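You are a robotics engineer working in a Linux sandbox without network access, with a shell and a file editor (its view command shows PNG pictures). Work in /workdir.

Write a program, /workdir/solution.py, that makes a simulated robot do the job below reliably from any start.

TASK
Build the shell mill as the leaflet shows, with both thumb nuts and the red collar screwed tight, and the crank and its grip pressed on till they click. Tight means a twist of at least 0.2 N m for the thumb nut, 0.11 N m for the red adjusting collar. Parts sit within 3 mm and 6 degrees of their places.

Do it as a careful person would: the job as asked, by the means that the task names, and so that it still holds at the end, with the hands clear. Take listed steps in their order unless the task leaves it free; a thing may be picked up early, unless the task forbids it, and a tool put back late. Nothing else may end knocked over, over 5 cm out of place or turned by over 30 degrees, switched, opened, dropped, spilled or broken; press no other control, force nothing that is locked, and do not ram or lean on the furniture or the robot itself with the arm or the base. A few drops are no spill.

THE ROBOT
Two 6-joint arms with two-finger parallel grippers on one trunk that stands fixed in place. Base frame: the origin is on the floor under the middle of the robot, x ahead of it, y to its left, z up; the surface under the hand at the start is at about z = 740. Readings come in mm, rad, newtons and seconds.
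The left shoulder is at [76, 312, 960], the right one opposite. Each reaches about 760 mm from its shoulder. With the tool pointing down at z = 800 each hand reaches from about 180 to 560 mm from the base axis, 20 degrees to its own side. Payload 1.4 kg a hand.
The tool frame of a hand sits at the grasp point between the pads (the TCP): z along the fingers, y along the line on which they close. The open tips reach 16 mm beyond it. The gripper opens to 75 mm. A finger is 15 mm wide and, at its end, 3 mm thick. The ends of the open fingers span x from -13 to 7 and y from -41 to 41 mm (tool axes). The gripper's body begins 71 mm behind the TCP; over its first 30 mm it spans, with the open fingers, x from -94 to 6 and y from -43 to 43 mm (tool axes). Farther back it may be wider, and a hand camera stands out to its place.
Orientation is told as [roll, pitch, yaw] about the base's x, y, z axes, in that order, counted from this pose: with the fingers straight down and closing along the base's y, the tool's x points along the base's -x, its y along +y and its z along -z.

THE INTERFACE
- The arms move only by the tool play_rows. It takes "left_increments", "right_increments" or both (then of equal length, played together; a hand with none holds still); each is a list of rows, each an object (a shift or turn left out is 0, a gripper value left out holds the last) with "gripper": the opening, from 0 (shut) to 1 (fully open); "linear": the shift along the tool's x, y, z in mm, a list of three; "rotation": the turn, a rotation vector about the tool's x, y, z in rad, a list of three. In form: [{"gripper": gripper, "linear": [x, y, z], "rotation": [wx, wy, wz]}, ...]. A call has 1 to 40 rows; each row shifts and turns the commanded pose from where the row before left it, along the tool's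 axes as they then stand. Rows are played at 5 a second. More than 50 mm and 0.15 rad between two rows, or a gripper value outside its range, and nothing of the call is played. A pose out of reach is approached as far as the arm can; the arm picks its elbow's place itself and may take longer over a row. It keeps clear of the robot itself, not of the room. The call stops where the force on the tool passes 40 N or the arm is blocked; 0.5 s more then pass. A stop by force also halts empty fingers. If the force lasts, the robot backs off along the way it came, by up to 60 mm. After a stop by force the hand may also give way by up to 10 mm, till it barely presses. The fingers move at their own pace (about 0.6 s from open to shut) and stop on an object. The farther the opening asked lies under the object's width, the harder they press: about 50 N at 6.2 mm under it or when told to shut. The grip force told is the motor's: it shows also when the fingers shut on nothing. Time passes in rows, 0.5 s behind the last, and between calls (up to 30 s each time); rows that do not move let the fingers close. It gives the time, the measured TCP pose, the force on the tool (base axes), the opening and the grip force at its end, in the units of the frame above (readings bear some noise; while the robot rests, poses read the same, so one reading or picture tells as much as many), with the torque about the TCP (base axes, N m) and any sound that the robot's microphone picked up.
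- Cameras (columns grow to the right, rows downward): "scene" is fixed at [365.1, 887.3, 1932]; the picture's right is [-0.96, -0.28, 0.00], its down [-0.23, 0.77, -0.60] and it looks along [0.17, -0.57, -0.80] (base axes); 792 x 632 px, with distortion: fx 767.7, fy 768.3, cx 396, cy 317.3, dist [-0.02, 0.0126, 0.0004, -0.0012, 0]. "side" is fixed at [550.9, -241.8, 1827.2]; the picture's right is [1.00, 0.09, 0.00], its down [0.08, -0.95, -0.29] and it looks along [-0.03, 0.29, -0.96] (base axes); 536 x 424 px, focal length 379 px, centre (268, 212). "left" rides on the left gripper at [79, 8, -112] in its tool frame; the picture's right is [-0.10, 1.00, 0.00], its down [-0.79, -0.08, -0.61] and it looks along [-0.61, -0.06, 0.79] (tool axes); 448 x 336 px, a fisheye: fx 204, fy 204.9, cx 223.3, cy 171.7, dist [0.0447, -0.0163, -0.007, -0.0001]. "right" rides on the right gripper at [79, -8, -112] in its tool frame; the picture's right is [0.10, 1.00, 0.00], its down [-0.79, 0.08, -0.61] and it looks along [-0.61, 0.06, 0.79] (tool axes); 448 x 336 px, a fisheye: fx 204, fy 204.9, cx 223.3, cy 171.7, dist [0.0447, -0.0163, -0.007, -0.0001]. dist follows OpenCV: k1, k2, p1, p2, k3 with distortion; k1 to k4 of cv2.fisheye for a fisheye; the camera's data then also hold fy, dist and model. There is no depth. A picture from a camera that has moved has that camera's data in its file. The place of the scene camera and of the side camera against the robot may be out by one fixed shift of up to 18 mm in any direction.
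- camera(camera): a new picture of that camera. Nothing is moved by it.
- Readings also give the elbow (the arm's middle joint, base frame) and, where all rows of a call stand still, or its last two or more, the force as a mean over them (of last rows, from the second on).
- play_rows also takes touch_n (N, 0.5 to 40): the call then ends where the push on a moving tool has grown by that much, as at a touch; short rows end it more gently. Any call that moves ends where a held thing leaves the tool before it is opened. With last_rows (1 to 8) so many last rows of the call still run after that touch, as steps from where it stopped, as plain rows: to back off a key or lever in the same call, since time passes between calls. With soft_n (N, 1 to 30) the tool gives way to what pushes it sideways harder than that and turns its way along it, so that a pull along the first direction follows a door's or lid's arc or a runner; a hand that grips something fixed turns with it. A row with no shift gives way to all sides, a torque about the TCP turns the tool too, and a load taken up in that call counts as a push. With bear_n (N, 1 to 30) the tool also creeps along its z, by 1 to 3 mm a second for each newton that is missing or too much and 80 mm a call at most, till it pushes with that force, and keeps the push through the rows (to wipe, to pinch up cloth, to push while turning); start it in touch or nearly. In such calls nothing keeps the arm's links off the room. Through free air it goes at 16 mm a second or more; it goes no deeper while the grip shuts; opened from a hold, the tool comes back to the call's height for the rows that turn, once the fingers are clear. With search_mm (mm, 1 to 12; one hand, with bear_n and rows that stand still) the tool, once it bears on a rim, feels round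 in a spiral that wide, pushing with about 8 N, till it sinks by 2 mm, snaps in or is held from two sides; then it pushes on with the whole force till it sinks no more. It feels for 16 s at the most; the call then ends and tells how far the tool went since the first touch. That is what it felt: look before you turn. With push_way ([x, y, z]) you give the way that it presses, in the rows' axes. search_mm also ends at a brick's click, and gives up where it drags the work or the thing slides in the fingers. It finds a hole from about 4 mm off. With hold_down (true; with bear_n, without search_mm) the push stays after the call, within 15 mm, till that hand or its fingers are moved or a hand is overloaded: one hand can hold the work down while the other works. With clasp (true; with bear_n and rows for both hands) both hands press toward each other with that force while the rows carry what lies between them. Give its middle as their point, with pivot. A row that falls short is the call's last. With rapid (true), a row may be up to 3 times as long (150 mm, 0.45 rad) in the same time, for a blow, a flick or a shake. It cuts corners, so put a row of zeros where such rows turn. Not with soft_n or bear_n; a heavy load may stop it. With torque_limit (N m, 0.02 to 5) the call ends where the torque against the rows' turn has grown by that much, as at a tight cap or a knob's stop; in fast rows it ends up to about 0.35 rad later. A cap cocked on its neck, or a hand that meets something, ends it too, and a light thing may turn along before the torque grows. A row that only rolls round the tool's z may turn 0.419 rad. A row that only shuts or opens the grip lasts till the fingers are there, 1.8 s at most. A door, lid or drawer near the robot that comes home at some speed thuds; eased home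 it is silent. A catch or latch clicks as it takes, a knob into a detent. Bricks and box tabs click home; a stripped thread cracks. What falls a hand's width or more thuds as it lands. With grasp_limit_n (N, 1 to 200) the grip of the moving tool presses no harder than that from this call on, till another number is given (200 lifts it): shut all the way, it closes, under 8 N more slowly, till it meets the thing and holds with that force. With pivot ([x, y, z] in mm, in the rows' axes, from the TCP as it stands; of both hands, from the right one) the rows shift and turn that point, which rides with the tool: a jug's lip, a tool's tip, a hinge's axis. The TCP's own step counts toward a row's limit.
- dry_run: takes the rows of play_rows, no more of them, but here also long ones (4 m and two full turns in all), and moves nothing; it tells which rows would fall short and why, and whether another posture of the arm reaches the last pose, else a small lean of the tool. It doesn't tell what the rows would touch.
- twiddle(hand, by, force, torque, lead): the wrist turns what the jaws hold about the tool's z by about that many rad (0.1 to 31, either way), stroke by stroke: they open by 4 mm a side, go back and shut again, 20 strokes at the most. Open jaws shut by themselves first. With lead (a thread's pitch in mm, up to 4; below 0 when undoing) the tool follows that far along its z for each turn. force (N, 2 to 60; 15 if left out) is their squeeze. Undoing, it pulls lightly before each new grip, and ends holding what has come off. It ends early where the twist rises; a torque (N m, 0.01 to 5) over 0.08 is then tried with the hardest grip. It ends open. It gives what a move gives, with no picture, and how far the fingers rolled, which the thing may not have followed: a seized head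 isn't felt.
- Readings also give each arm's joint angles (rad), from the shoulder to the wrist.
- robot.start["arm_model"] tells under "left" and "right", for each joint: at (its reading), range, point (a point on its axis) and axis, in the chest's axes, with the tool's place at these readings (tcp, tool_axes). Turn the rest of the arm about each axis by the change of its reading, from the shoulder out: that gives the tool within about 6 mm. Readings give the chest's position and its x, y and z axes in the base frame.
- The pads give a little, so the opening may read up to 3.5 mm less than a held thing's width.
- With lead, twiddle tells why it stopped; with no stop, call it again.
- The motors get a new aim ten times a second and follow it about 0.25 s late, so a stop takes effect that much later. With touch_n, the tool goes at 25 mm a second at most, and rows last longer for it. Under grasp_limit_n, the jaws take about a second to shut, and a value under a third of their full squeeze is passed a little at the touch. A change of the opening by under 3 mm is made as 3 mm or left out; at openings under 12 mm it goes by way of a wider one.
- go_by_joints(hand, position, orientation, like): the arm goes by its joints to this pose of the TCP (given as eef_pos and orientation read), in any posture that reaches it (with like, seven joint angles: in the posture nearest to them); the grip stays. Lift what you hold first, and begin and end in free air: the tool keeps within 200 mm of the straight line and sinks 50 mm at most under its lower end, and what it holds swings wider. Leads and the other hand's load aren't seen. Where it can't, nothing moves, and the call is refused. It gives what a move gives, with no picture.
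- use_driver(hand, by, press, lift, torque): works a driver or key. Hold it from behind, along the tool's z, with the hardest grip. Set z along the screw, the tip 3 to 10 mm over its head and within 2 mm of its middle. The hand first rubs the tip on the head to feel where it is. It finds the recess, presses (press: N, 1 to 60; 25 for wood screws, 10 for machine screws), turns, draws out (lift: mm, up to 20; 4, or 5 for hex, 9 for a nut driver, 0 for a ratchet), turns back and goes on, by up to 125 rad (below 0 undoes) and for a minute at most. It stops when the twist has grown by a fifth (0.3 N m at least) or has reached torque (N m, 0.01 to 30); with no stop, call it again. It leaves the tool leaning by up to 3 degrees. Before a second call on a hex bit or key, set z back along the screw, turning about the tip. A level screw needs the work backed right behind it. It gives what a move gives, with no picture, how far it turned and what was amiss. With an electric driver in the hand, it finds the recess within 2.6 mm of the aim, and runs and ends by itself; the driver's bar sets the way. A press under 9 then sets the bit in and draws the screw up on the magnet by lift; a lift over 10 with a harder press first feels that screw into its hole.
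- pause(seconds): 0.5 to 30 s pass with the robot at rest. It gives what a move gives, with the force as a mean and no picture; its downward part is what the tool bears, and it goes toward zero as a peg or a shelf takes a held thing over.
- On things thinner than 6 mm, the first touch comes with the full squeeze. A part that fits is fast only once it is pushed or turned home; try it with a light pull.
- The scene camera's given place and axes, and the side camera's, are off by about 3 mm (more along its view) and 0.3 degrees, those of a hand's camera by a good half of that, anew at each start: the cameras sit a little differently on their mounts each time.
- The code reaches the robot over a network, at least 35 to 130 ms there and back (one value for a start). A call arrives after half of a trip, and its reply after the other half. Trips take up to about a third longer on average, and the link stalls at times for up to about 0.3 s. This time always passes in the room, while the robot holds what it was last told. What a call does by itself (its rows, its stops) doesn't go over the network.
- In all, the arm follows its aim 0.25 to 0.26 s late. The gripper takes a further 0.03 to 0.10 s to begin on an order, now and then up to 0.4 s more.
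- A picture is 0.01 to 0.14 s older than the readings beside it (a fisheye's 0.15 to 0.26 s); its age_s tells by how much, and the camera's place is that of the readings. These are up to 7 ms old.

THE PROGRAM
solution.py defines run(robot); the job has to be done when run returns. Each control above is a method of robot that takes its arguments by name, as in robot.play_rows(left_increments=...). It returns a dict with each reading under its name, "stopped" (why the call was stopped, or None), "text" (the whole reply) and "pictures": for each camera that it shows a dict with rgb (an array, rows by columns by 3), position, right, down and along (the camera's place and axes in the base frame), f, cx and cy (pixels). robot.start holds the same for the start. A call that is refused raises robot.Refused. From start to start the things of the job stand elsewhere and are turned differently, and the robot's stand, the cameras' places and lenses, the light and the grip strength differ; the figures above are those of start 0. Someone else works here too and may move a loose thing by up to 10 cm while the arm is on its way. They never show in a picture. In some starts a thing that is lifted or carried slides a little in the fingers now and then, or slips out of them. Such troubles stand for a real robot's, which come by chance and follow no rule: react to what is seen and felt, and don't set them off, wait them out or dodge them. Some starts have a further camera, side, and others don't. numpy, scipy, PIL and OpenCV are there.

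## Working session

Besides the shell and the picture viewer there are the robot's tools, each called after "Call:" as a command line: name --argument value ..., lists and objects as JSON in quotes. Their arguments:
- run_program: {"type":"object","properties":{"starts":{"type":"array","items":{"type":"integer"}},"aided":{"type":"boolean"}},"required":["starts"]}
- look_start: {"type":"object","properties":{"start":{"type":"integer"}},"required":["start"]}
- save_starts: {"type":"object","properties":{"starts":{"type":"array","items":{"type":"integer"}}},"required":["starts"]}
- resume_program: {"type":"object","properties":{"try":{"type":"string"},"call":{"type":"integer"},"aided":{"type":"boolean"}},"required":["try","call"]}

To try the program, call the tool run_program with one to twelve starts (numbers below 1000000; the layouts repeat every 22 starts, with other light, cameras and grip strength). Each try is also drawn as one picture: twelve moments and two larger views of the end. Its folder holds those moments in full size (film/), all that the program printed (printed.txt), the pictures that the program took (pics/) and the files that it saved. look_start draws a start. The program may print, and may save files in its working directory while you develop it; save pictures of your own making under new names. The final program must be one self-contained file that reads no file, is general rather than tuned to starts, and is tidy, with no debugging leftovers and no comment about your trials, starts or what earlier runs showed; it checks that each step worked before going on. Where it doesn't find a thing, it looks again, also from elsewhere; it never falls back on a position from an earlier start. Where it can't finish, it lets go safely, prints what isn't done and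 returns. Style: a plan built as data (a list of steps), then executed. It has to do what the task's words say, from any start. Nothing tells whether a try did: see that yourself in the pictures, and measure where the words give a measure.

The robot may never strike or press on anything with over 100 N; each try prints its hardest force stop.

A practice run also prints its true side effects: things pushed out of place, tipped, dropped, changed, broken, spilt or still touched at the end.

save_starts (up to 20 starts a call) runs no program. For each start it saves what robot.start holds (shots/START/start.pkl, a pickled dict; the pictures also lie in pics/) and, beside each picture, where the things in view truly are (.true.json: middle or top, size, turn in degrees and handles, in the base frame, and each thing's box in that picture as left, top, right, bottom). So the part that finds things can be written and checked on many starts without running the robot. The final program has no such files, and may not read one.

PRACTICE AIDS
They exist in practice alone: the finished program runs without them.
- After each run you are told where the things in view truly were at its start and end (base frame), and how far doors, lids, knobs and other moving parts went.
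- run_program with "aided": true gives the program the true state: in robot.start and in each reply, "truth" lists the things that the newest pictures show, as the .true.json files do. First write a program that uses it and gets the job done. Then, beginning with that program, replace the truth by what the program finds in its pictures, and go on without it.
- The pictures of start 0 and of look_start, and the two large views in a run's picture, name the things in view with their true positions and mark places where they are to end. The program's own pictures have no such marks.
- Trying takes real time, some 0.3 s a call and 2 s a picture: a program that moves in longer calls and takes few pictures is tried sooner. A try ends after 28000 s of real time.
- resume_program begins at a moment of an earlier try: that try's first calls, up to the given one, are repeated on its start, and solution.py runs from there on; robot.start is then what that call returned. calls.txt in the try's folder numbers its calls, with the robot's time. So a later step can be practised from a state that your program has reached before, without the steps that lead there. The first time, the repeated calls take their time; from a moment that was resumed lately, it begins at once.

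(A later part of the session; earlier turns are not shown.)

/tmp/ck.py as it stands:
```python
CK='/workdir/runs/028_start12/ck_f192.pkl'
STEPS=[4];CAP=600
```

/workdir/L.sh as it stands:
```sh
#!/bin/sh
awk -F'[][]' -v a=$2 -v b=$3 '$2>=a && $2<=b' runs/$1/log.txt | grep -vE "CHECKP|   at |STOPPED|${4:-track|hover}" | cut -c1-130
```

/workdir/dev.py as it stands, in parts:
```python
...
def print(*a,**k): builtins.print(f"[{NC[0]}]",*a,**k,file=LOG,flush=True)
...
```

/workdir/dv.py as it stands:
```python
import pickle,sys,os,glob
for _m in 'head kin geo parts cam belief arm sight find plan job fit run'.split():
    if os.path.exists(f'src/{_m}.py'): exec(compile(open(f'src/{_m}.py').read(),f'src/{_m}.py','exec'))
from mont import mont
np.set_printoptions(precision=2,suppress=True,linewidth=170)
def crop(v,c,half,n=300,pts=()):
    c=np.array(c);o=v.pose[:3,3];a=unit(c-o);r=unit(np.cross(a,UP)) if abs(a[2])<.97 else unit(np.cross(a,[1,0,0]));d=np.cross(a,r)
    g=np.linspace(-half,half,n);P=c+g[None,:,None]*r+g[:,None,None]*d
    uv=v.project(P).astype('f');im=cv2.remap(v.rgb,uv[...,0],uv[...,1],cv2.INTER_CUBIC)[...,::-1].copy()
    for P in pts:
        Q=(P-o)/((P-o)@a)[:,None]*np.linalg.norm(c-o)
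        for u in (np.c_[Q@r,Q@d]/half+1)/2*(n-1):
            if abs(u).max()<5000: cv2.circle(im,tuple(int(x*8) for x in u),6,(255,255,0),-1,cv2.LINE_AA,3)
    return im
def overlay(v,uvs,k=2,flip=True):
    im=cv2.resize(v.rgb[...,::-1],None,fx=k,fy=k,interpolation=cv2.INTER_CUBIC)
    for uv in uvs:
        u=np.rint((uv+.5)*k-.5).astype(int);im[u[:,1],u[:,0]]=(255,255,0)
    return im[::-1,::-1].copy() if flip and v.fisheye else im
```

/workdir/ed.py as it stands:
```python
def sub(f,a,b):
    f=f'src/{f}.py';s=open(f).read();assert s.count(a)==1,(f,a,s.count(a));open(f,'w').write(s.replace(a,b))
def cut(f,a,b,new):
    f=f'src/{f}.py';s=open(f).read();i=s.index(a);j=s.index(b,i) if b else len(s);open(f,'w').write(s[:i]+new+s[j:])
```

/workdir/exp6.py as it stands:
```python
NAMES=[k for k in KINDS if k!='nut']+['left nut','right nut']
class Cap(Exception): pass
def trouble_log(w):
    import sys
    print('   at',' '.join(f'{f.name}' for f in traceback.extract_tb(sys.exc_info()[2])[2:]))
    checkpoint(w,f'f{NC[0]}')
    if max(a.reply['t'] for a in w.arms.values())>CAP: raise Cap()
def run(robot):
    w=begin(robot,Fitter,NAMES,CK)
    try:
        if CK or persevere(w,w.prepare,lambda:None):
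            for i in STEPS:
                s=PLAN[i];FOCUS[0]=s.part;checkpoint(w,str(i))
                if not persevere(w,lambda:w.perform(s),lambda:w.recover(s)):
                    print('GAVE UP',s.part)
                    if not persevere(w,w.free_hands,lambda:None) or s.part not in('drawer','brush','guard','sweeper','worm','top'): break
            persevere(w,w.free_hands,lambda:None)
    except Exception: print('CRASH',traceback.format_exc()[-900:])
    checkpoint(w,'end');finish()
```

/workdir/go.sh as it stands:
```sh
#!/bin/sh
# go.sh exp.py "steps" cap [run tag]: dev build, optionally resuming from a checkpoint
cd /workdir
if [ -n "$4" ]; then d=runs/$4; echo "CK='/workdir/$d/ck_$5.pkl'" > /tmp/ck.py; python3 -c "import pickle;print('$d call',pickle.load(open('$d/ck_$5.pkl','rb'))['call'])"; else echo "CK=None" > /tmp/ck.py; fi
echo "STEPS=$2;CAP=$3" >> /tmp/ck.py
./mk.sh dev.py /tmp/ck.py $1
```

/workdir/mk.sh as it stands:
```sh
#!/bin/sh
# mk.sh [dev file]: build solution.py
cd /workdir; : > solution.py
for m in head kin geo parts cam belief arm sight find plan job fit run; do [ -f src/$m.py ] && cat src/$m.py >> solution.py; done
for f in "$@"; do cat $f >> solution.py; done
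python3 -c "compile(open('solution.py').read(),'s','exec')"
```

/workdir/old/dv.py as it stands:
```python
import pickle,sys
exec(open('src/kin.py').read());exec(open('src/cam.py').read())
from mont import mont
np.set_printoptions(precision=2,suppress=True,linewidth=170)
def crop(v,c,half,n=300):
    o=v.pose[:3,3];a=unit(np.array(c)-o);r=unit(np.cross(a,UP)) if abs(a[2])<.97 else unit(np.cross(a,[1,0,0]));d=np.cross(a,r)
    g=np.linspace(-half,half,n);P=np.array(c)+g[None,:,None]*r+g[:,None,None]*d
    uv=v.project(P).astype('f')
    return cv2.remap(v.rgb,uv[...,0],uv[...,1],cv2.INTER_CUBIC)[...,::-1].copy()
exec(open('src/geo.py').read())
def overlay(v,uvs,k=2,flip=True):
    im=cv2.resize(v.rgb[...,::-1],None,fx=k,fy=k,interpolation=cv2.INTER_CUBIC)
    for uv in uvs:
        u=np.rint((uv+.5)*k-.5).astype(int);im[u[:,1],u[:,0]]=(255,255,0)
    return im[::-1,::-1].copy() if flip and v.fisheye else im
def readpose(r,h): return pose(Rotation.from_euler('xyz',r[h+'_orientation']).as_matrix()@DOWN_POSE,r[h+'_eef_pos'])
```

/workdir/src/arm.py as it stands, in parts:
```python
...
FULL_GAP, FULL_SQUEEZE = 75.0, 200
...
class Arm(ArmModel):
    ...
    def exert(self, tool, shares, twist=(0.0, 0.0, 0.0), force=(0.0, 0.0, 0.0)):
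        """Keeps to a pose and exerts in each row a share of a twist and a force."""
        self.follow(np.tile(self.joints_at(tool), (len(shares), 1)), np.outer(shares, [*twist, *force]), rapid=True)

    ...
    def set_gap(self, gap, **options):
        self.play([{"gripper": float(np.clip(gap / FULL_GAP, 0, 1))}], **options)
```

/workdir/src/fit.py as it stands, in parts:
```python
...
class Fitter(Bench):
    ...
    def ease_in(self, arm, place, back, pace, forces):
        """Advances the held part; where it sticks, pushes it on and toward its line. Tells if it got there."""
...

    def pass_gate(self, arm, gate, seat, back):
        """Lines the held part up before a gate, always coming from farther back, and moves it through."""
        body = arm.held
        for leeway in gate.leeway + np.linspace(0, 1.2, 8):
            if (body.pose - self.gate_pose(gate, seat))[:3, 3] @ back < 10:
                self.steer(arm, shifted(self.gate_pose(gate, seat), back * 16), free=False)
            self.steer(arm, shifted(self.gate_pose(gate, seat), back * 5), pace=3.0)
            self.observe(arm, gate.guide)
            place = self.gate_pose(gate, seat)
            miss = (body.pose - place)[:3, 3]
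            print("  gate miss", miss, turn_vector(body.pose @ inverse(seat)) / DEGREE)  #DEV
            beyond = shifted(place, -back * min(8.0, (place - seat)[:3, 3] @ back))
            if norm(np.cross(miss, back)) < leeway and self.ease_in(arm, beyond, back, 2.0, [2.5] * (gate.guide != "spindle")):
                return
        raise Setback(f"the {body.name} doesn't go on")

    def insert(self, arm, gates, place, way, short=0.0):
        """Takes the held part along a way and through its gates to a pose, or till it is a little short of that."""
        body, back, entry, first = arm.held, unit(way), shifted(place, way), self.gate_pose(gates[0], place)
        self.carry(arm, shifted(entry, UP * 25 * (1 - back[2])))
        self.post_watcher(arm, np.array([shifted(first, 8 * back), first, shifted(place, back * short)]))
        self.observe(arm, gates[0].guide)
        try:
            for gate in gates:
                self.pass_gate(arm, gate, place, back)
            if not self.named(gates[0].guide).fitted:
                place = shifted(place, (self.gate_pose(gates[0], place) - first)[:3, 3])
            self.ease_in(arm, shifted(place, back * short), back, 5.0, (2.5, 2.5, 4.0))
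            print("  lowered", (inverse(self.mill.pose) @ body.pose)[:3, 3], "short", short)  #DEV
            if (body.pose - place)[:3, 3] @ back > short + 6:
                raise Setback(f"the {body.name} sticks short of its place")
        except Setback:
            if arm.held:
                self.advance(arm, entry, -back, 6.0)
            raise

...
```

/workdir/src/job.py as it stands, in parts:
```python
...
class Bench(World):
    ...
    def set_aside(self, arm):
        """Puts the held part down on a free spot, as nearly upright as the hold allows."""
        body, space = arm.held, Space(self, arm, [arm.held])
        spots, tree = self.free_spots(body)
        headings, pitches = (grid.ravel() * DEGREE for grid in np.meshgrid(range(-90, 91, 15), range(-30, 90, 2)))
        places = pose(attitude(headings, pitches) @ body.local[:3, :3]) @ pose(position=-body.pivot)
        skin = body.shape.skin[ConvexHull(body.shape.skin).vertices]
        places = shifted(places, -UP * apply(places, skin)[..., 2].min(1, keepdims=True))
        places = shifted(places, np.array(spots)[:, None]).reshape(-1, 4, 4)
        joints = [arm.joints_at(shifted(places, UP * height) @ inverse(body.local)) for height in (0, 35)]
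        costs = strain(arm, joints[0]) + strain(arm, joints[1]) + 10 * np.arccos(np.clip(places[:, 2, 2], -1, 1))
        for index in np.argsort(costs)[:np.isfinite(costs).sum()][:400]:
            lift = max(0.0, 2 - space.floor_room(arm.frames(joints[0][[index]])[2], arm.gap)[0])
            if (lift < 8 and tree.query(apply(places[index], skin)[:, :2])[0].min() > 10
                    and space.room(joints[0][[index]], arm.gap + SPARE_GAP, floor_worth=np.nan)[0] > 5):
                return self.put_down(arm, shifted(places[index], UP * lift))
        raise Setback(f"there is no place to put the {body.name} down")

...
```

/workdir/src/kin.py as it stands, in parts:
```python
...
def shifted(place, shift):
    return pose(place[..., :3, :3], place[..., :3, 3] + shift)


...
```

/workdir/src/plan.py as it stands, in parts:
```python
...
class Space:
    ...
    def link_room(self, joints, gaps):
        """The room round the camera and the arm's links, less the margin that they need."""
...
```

```bash
cd /workdir && ./L.sh 033_start12 0 2000 XX | head -70
```

```text
[194]   confirm sweeper 0.55
[194]   route sweeper cost 35.6 n 2 checked 3
[194]   move right [ 2.05 -5.64  4.  ] from [ 104. -174.   -1.] h-4 p44 to [-133. -401.    9.] h-30 p40 short 0.0 cpu 3.1
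[197]   hover 0.54
[199]   hover 0.55
[200]   grasp miss [1.06 0.88 0.92]
[201]   gap 27.9 30 52.9
[203]   track 0.29 slid 2.5 0.3
[203]   track 0.56 slid 2.7 16.4 WIDE
[205]   track 0.59 slid 0.3 0.8
[213]   confirm sweeper 0.63
[213]   route sweeper cost 17.3 n 1 checked 3
[213]   move right [ 2.05 -5.64  4.  ] from [-128. -405.    9.] h-34 p-9 to [ 0. -0. 82.] h20 p80 short 0.0 cpu 3.1
[216]   hover 0.56
[218]   hover 0.41
[219]   grasp miss [-1.9   1.11  0.54]
[220]   grasp miss [-1.39  1.09  1.03]
[222]   gap 27.5 30 53.4
[224]   track 0.03 slid 0.0 0.0
[224]   track 0.47 slid 6.6 4.7 WIDE
[229]   track 0.45 slid 2.3 1.6
[229]   track 0.45 slid 0.2 1.0 WIDE
[229]   guide 0.60 [ -0.1   -0.11 207.32]
[232]   track 0.44 slid 0.2 0.8
[232]   guide 0.61 [ -0.05   0.08 207.28]
[232]   gate miss [ 0.7  -1.19  2.25] [-0.39 -0.16 -0.94]
[236]   track 0.44 slid 0.1 0.4
[236]   guide 0.60 [  0.08   0.12 207.25]
[236]   gate miss [-0.47 -1.78  2.87] [-0.25  0.06 -0.51]
[240]   track 0.47 slid 0.2 0.4
[240]   guide 0.59 [  0.18   0.05 207.28]
[240]   gate miss [0.54 1.16 3.18] [-0.16 -0.17  0.15]
[241]   sink [ 0.53 -0.01  0.9 ] [ 0.08 -0.19 -0.06]
[242]   sink [  3.86   2.55 115.29] [ 1.01 -1.77  0.16]
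[243]   bore [  1.78  -0.05 115.63]
[244]   sink [  3.31   1.86 114.43] [ 0.99 -1.83  0.09]
[245]   bore [  1.23   0.07 115.11]
[246]   sink [  3.86   1.6  113.76] [ 0.98 -1.76 -0.16]
[247]   bore [  0.34   0.35 114.19]
[248]   sink [  3.8    1.42 113.25] [ 1.02 -1.93 -0.18]
[248]   lowered [  3.78   1.46 195.25] short 0.0
[249] Setback: the sweeper sticks short of its place
[251]   track 0.50 slid 0.1 0.2
[251] Setback: there is no place to put the sweeper down
[252]   track 0.49 slid 0.1 0.1
[252] Setback: there is no place to put the sweeper down
[253]   track 0.50 slid 0.1 0.1
[253] Setback: there is no place to put the sweeper down
[254]   track 0.51 slid 0.1 0.1
[254] Setback: there is no place to put the sweeper down
[255]   track 0.50 slid 0.1 0.1
[255] Setback: there is no place to put the sweeper down
[256]   track 0.49 slid 0.2 0.0
[256] Setback: there is no place to put the sweeper down
[257]   track 0.50 slid 0.2 0.0
[257] Setback: there is no place to put the sweeper down
[257] GAVE UP sweeper
[258]   track 0.50 slid 0.1 0.2
[258] Setback: there is no place to put the sweeper down
[259]   track 0.54 slid 0.2 0.1
[259] Setback: there is no place to put the sweeper down
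[260]   track 0.53 slid 0.1 0.0
[260] Setback: there is no place to put the sweeper down
[261]   track 0.52 slid 0.2 0.0
[261] Setback: there is no place to put the sweeper down
[262]   track 0.49 slid 0.2 0.2
[262] Setback: there is no place to put the sweeper down
[263]   track 0.51 slid 0.1 0.3
[263] Setback: there is no place to put the sweeper down
[264]   track 0.51 slid 0.1 0.1
```

```bash
cd /workdir && python3 sh.py 033_start12 239-240,224 28 300 2 sweeper
```

```text
(no output)
```

View /workdir/v/a.jpg

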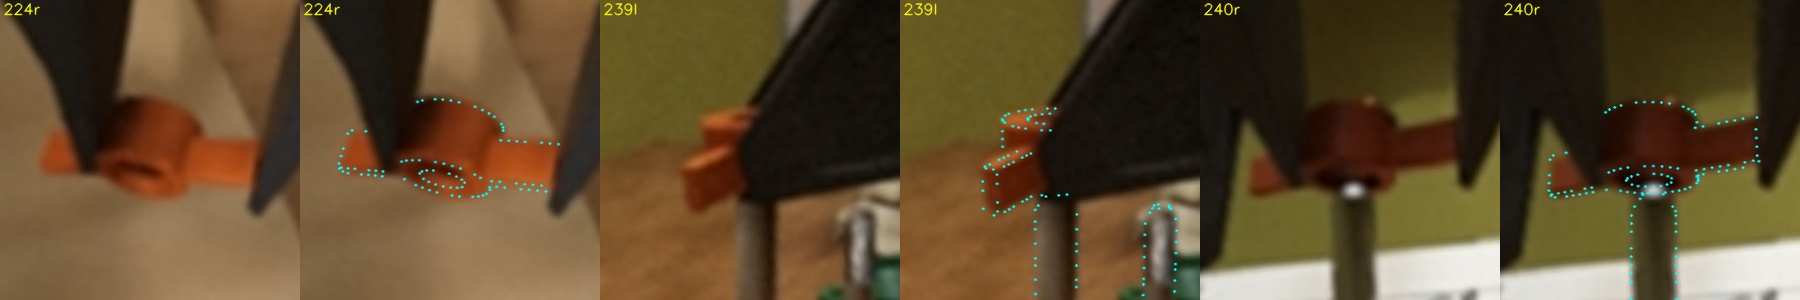

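```bash
cd /workdir && python3 - <<'E'
from ed import *
sub('job','''        for index in np.argsort(costs)[:np.isfinite(costs).sum()][:400]:
''','''        tried = np.argsort(costs)[:np.isfinite(costs).sum()]
        for index in tried[space.link_room(joints[0][tried], np.full(len(tried), arm.gap)) > 5][:400]:
''')
sub('fit','''            self.ease_in(arm, shifted(place, back * short), back, 5.0, (2.5, 2.5, 4.0))
''','''            if not self.ease_in(arm, shifted(place, back * short), back, 5.0, (2.5, 2.5)):
                self.shake_free(arm, back)
                self.ease_in(arm, shifted(place, back * short), back, 5.0, (2.5, 4.0))
''')
sub('fit','''    def pass_gate(self''','''    def shake_free(self, arm, back):
        """Eases the grip for a moment, so that a part that binds can line itself up with its guide."""
        arm.set_gap(0.0, grasp_limit_n=3 + 25 * arm.load)
        arm.exert(arm.tool, [1, 1, 0], force=-back)
        print("  eased", arm.gap, arm.reply[arm.name + "_finger_force"])  #DEV
        arm.set_gap(0.0, grasp_limit_n=FULL_SQUEEZE)

    def pass_gate(self''')
E
./go.sh exp6.py "[4]" 520 028_start12 f192; grep -c "sink" runs/030_*/log.txt; grep -B3 "lowered" runs/030_*/log.txt runs/028_*/log.txt | grep bore | cut -c1-100
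```

```text
runs/028_start12 call 192
runs/030_start10/log.txt:49
runs/030_start11/log.txt:55
runs/030_start15/log.txt:57
runs/030_start16/log.txt:59
runs/030_start18/log.txt:62
runs/030_start21/log.txt:58
runs/030_start3/log.txt:53
runs/030_start9/log.txt:50
runs/030_start10/log.txt-[199]   bore [-0.84  1.   -4.15]
runs/030_start10/log.txt-[272]   bore [-1.03  0.51  3.58]
runs/030_start11/log.txt-[187]   bore [-0.29  0.7   4.65]
runs/030_start11/log.txt-[242]   bore [-0.88 -0.01  1.57]
runs/030_start11/log.txt-[272]   bore [-1.7   1.32  2.75]
runs/030_start11/log.txt-[420]   bore [-0.79 -0.63 55.7 ]
runs/030_start11/log.txt-[455]   bore [-0.57 -0.58  1.2 ]
runs/030_start11/log.txt-[584]   bore [-1.6   1.05 -0.44]
runs/030_start11/log.txt-[612]   bore [-0.95  0.89 -0.92]
runs/030_start11/log.txt-[963]   bore [-2.3   0.33  0.02]
runs/030_start15/log.txt-[177]   bore [-0.85 -1.69  1.06]
runs/030_start15/log.txt-[205]   bore [-1.24  1.11  0.37]
runs/030_start15/log.txt-[312]   bore [-2.54 -1.23 61.98]
runs/030_start15/log.txt-[578]   bore [-1.03  0.47 -1.99]
runs/030_start15/log.txt-[1133]   bore [2.58 1.24 2.78]
runs/030_start16/log.txt-[230]   bore [-1.74  1.28  1.39]
runs/030_start16/log.txt-[335]   bore [-3.03 -2.08 56.65]
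runs/030_start16/log.txt-[369]   bore [-0.15 -0.03 69.17]
runs/030_start16/log.txt-[624]   bore [-2.4   1.31 -0.17]
runs/030_start16/log.txt-[664]   bore [-1.55  1.14  2.84]
runs/030_start18/log.txt-[124]   bore [-7.11  3.07 -1.68]
runs/030_start18/log.txt-[246]   bore [-0.81 -0.14  1.21]
runs/030_start18/log.txt-[275]   bore [-1.02  0.57  2.32]
runs/030_start18/log.txt-[467]   bore [-1.96  1.7  26.62]
runs/030_start18/log.txt-[654]   bore [ 0.5  -0.15  1.54]
runs/030_start18/log.txt-[693]   bore [-0.37 -0.47  3.48]
runs/030_start18/log.txt-[1156]   bore [-1.13 -0.38 -0.49]
runs/030_start21/log.txt-[144]   bore [-3.63 -1.83  1.82]
runs/030_start21/log.txt-[216]   bore [-8.27  3.1  -1.08]
runs/030_start21/log.txt-[243]   bore [-0.13  0.41  1.57]
runs/030_start21/log.txt-[320]   bore [-2.45  1.27  0.31]
runs/030_start21/log.txt-[396]   bore [-0.58  0.06 34.85]
runs/030_start21/log.txt-[430]   bore [-1.66 -1.23 44.06]
runs/030_start21/log.txt-[548]   bore [ 1.74 -1.2  10.18]
runs/030_start21/log.txt-[612]   bore [-0.12  0.78  0.29]
runs/030_start21/log.txt-[660]   bore [-1.65  1.47 -1.67]
runs/030_start21/log.txt-[817]   bore [ 0.2  -0.42  2.1 ]
runs/030_start21/log.txt-[1112]   bore [-1.25  0.65 -1.48]
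runs/030_start3/log.txt-[101]   bore [-7.85 -0.41 -1.67]
runs/030_start3/log.txt-[204]   bore [-1.52  0.79  1.  ]
runs/030_start3/log.txt-[258]   bore [-1.25  1.02  1.17]
runs/030_start3/log.txt-[287]   bore [-1.16  0.83  1.61]
runs/030_start3/log.txt-[392]   bore [-2.64 -1.03 61.72]
runs/030_start3/log.txt-[459]   bore [-0.76  0.55  2.26]
runs/030_start3/log.txt-[489]   bore [-0.01 -2.2  11.32]
runs/030_start3/log.txt-[553]   bore [0.36 0.01 1.5 ]
runs/030_start3/log.txt-[1103]   bore [-2.43 -0.33  1.11]
runs/030_start9/log.txt-[226]   bore [-0.71  0.95 -0.6 ]
runs/030_start9/log.txt-[358]   bore [-3.52 -0.86 63.72]
runs/030_start9/log.txt-[586]   bore [-1.26  1.01 -1.38]
runs/030_start9/log.txt-[740]   bore [-0.21  1.05  0.19]
runs/030_start9/log.txt-[1313]   bore [-5.82  0.25 -4.78]
runs/028_start0/log.txt-[171]   bore [-2.54  0.23  0.94]
runs/028_start0/log.txt-[274]   bore [-2.39  0.77 48.7 ]
runs/028_start0/log.txt-[606]   bore [ 0.05 -0.86  1.74]
runs/028_start0/log.txt-[907]   bore [-1.42 -0.33  2.01]
runs/028_start0/log.txt-[936]   bore [-6.59 -0.87 -2.49]
runs/028_start1/log.txt-[320]   bore [-0.51 -0.66 65.1 ]
runs/028_start12/log.txt-[151]   bore [-1.56  0.92  2.8 ]
runs/028_start12/log.txt-[183]   bore [-0.29  0.61  1.72]
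runs/028_start4/log.txt-[298]   bore [-2.2  -1.61 59.64]
runs/028_start4/log.txt-[913]   bore [-1.38 -0.7   1.31]
runs/028_start4/log.txt-[1000]   bore [-0.59 -0.34  2.82]
runs/028_start4/log.txt-[1029]   bore [-6.2  -0.66 -7.45]
runs/028_start5/log.txt-[175]   bore [-0.77  0.49  2.47]
runs/028_start5/log.txt-[987]   bore [-1.35  0.22 -7.7 ]
runs/028_start7/log.txt-[184]   bore [-1.08 -0.95  0.68]
runs/028_start7/log.txt-[211]   bore [-1.25  0.7   2.  ]
```

Call:
resume_program --try "028_start12" --call 192 --aided true

```text
start 12: the program ran to its end; ended at 428 s after 58 calls; force stops 0; side effects: none; picture: runs/034_start12/film.png
truly, at the start (base frame, mm): meal drawer middle [550.0, -180.0, 771.0], turned -90.0 degrees; brass foot bush middle [344.0, 84.0, 759.0], turned 153.0 degrees; mill spindle middle [580.0, 145.0, 822.0], turned -90.0 degrees; orange sweeper middle [657.0, -174.0, 749.0], turned -94.0 degrees; cone burr middle [454.0, 200.0, 761.0], turned 115.0 degrees; feed worm middle [508.0, -330.0, 761.0], turned 63.0 degrees; burr housing middle [590.0, 260.0, 765.0], turned -90.0 degrees; ring burr middle [349.0, -305.0, 762.0], turned -35.0 degrees; green hopper middle [628.0, -362.0, 769.0], turned -128.0 degrees; finger guard middle [363.0, 278.0, 756.0], turned -121.0 degrees; mill bridge middle [505.0, 260.0, 759.0], turned -90.0 degrees; white top bush middle [400.0, 89.0, 760.0], turned 176.0 degrees; burr brush middle [540.0, 370.0, 794.0], turned -90.0 degrees; thumb nut middle [375.0, 37.0, 756.0], turned 160.0 degrees; thumb nut middle [365.0, 190.0, 756.0], turned 65.0 degrees; red adjusting collar middle [422.0, 422.0, 760.0], turned -135.0 degrees
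truly, at the end (base frame, mm): meal drawer middle [534.0, 1.0, 779.0], turned -90.0 degrees; brass foot bush middle [555.0, 0.0, 817.0], turned 102.0 degrees; mill spindle middle [555.0, 0.0, 883.0], turned -86.0 degrees; orange sweeper middle [556.0, 0.0, 837.0], turned -100.0 degrees; cone burr middle [454.0, 200.0, 761.0], turned 116.0 degrees; feed worm middle [508.0, -330.0, 761.0], turned 63.0 degrees; burr housing middle [590.0, 260.0, 765.0], turned -90.0 degrees; ring burr middle [349.0, -305.0, 762.0], turned -35.0 degrees; green hopper middle [628.0, -362.0, 769.0], turned -128.0 degrees; finger guard middle [363.0, 278.0, 756.0], turned -121.0 degrees; mill bridge middle [505.0, 260.0, 759.0], turned -90.0 degrees; white top bush middle [400.0, 89.0, 760.0], turned 176.0 degrees; burr brush middle [540.0, 370.0, 794.0], turned -90.0 degrees; thumb nut middle [478.0, 138.0, 756.0], turned -159.0 degrees; thumb nut middle [365.0, 190.0, 756.0], turned 66.0 degrees; red adjusting collar middle [422.0, 422.0, 760.0], turned -135.0 degrees
```

```bash
cd /workdir && ./L.sh 034_start12 220 2000 "guide" | head -60
```

```text
[220]   grasp miss [-0.23 -0.2   0.18]
[221]   gap 27.5 30 52.8
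[223]   track 0.37 slid 1.0 0.8
[228]   track 0.38 slid 0.4 0.3
[231]   track 0.37 slid 0.1 0.1
[231]   gate miss [0.26 0.51 3.22] [-0.46  0.53 -0.05]
[232]   sink [-0.49  0.33 -0.25] [0.13 0.18 0.08]
[234]   sink [ 1.08  1.11 92.75] [ 0.51 -0.86  0.14]
[235]   bore [ 0.47 -0.97 90.71]
[239]   sink [ 1.11  1.36 45.6 ] [ 0.61 -0.94  0.1 ]
[240]   bore [ 0.15 -0.29 44.06]
[243]   sink [1.26 0.74 2.01] [ 0.28 -0.5  -0.12]
[243]   lowered [ 1.25  0.76 84.01] short 0.0
[247]   seated [ 0.92  0.11 81.89] [-0.11  0.17 -8.67] 0.57
```

```bash
cd /workdir && ls runs/030_start10/ck_* | xargs -n1 basename | tr '\n' ' '; ./go.sh exp6.py "[11,12]" 1400 030_start10 $(ls runs/030_start10/ck_f5* | head -1 | sed 's/.*ck_//;s/.pkl//')
```

```text
ck_0.pkl ck_1.pkl ck_10.pkl ck_11.pkl ck_2.pkl ck_3.pkl ck_4.pkl ck_5.pkl ck_6.pkl ck_7.pkl ck_8.pkl ck_9.pkl ck_end.pkl ck_f541.pkl ck_f602.pkl ck_f668.pkl ck_f742.pkl ck_f770.pkl ck_f773.pkl ck_f776.pkl ck_f779.pkl runs/030_start10 call 541
```

```bash
cd /workdir && ./L.sh 030_start10 536 603 | grep -E "Setback|found|confirm"; ./go.sh exp6.py "[11,12]" 1400 030_start10 f541
```

```text
[540]   confirm bridge 0.05
[541] Setback: stopped in row 14 (left hand): the held thing left the tool; the commanded pose is now the measured one
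[546] found bridge:0.71
[548]   confirm bridge 0.64
[602] Setback: the bridge doesn't go on
runs/030_start10 call 541
```

Call:
resume_program --try "030_start10" --call 541 --aided true

```text
start 10: the program ran to its end; ended at 1093 s after 120 calls; force stops 0; side effects: none; picture: runs/035_start10/film.png
truly, at the start (base frame, mm): meal drawer middle [500.0, -130.0, 771.0], turned -90.0 degrees; brass foot bush middle [376.0, -12.0, 759.0], turned 48.0 degrees; mill spindle middle [530.0, 195.0, 822.0], turned -90.0 degrees; orange sweeper middle [589.0, -135.0, 755.0], turned -100.0 degrees; cone burr middle [522.0, 506.0, 757.0], turned 34.0 degrees; feed worm middle [545.0, -301.0, 761.0], turned -77.0 degrees; burr housing middle [540.0, 310.0, 765.0], turned -90.0 degrees; ring burr middle [309.0, -242.0, 762.0], turned -167.0 degrees; green hopper middle [442.0, -326.0, 769.0], turned -98.0 degrees; finger guard middle [298.0, 380.0, 756.0], turned -23.0 degrees; mill bridge middle [455.0, 310.0, 759.0], turned -90.0 degrees; white top bush middle [338.0, 244.0, 760.0], turned -34.0 degrees; burr brush middle [490.0, 420.0, 794.0], turned -90.0 degrees; thumb nut middle [632.0, 45.0, 747.0], turned 125.0 degrees; thumb nut middle [262.0, 19.0, 751.0], turned -107.0 degrees; red adjusting collar middle [381.0, 460.0, 760.0], turned 76.0 degrees
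truly, at the end (base frame, mm): meal drawer middle [478.0, 101.0, 779.0], turned -104.0 degrees; brass foot bush middle [499.0, 95.0, 817.0], turned 30.0 degrees; mill spindle middle [499.0, 95.0, 883.0], turned -149.0 degrees; orange sweeper middle [498.0, 95.0, 837.0], turned -122.0 degrees; cone burr middle [498.0, 95.0, 855.0], turned -83.0 degrees; feed worm middle [499.0, 96.0, 879.0], turned -72.0 degrees; burr housing middle [498.0, 95.0, 833.0], turned -103.0 degrees; ring burr middle [498.0, 95.0, 856.0], turned -125.0 degrees; green hopper middle [499.0, 96.0, 889.0], turned -104.0 degrees; finger guard middle [499.0, 96.0, 899.0], turned -59.0 degrees; mill bridge middle [498.0, 95.0, 919.0], turned -104.0 degrees; white top bush middle [498.0, 95.0, 926.0], turned -38.0 degrees; burr brush middle [490.0, 420.0, 794.0], turned -90.0 degrees; thumb nut middle [634.0, -107.0, 747.0], turned 128.0 degrees; red adjusting collar middle [381.0, 460.0, 760.0], turned 76.0 degrees; mill crank middle [258.0, -122.0, 756.0], turned 84.0 degrees
```

```bash
cd /workdir && ./L.sh 035_start10 220 2000 | head -50
```

```text
[545] found bridge:0.67
[547]   confirm bridge 0.65
[547]   route bridge cost 4.1 n 1 checked 2
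[547]   move left (0, 0, 18.5) from [-51. 260.  10.] h0 p35 to [  0.   0. 160.] h0 p35 short 0.0 cpu 0.5
[553]   grasp miss [-0.92  0.1   0.51]
[554]   gap 23.9 24 52.7
[560] Setback: the mill has been moved
[575]   confirm bridge 0.61
[575]   route bridge cost 2.7 n 1 checked 2
[575]   move left (0, 0, 18.5) from [ -67. -205.   10.] h-70 p26 to [  0.  -0. 160.] h7 p25 short 0.0 cpu 0.7
[582]   grasp miss [-0.04 -0.81  1.35]
[583]   grasp miss [-1.09 -1.51  1.42]
[585]   gap 23.9 24 52.7
[591]   guide 0.40 [  0.64   0.12 207.31]
[594]   guide 0.29 [  5.13   1.14 207.26]
[594]   gate miss [-4.92  0.26  6.72] [-0.08 -0.54  0.2 ]
[598]   guide 0.39 [  0.93   0.11 207.31]
[598]   gate miss [ 4.71 -0.07  4.74] [-0.04 -0.32  0.05]
[602]   guide 0.40 [  0.99   0.13 207.31]
[602]   gate miss [-0.28 -0.02  5.77] [ 0.08 -0.34  0.25]
[603]   sink [-0.6  -1.58  2.71] [-0.3  -0.1  -0.24]
[606]   gate miss [-0.5  -0.02  5.99] [ 0.08  0.31 -0.02]
[607]   sink [ 0.91 -0.18  0.51] [-0.08 -0.09  0.09]
[609]   sink [ 0.71 -0.48  2.31] [-0.06 -0.14  0.06]
[609]   lowered [  0.56  -0.07 162.31] short 0.0
[613]   seated [ -0.29   0.21 160.65] [-0.09  2.08  0.04] 0.54
[618]   confirm top 0.82
[618]   route top cost 4.3 n 1 checked 2
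[618]   move left (0, 0, 19.7) from [-191.  106.   12.] h-11 p25 to [ -0.  -0. 166.] h-14 p25 short 0.0 cpu 0.7
[624]   grasp miss [-1.25  0.68  1.32]
[625]   grasp miss [ 0.82 -0.15  1.8 ]
[627]   gap 21.3 24 52.3
[633]   guide 0.28 [  1.02  -0.51 207.31]
[636]   guide 0.31 [ -0.88  -0.22 207.29]
[636]   gate miss [ 1.33 -1.02  6.18] [0.02 0.55 0.31]
[640]   guide 0.30 [  0.49  -0.12 207.3 ]
[640]   gate miss [-1.32  0.48  4.48] [-0.07  0.39  0.41]
[644]   guide 0.36 [ -0.08  -0.33 207.3 ]
[644]   gate miss [ 0.76 -0.06  3.92] [-0.01  0.27  0.36]
[645]   sink [-0.52  0.38  0.79] [ 0.08  0.07 -0.2 ]
[648]   guide 0.56 [ -0.26   0.32 160.59]
[648]   gate miss [-0.07 -0.45  6.84] [-0.1   0.24  0.57]
[649]   sink [ 0.29 -0.28 11.71] [-0.46 -0.7   0.31]
[650]   bore [-1.4   0.29  6.  ]
[651]   sink [0.12 0.27 2.08] [ 0.03 -0.07 -0.14]
[652]   sink [-0.68 -0.13  4.94] [-0.04 -0.05 -0.14]
[653]   bore [-1.61 -0.28  0.12]
[654]   sink [-1.14  0.05  1.09] [ 0.12  0.2  -0.17]
[654]   lowered [ -1.22  -0.29 167.09] short 0.0
[658]   seated [  0.15  -0.13 166.2 ] [-0.24 -0.32  0.  ] 0.73
```

```bash
cd /workdir && ./go.sh exp6.py "range(20)" 3000
```

```text
(no output)
```

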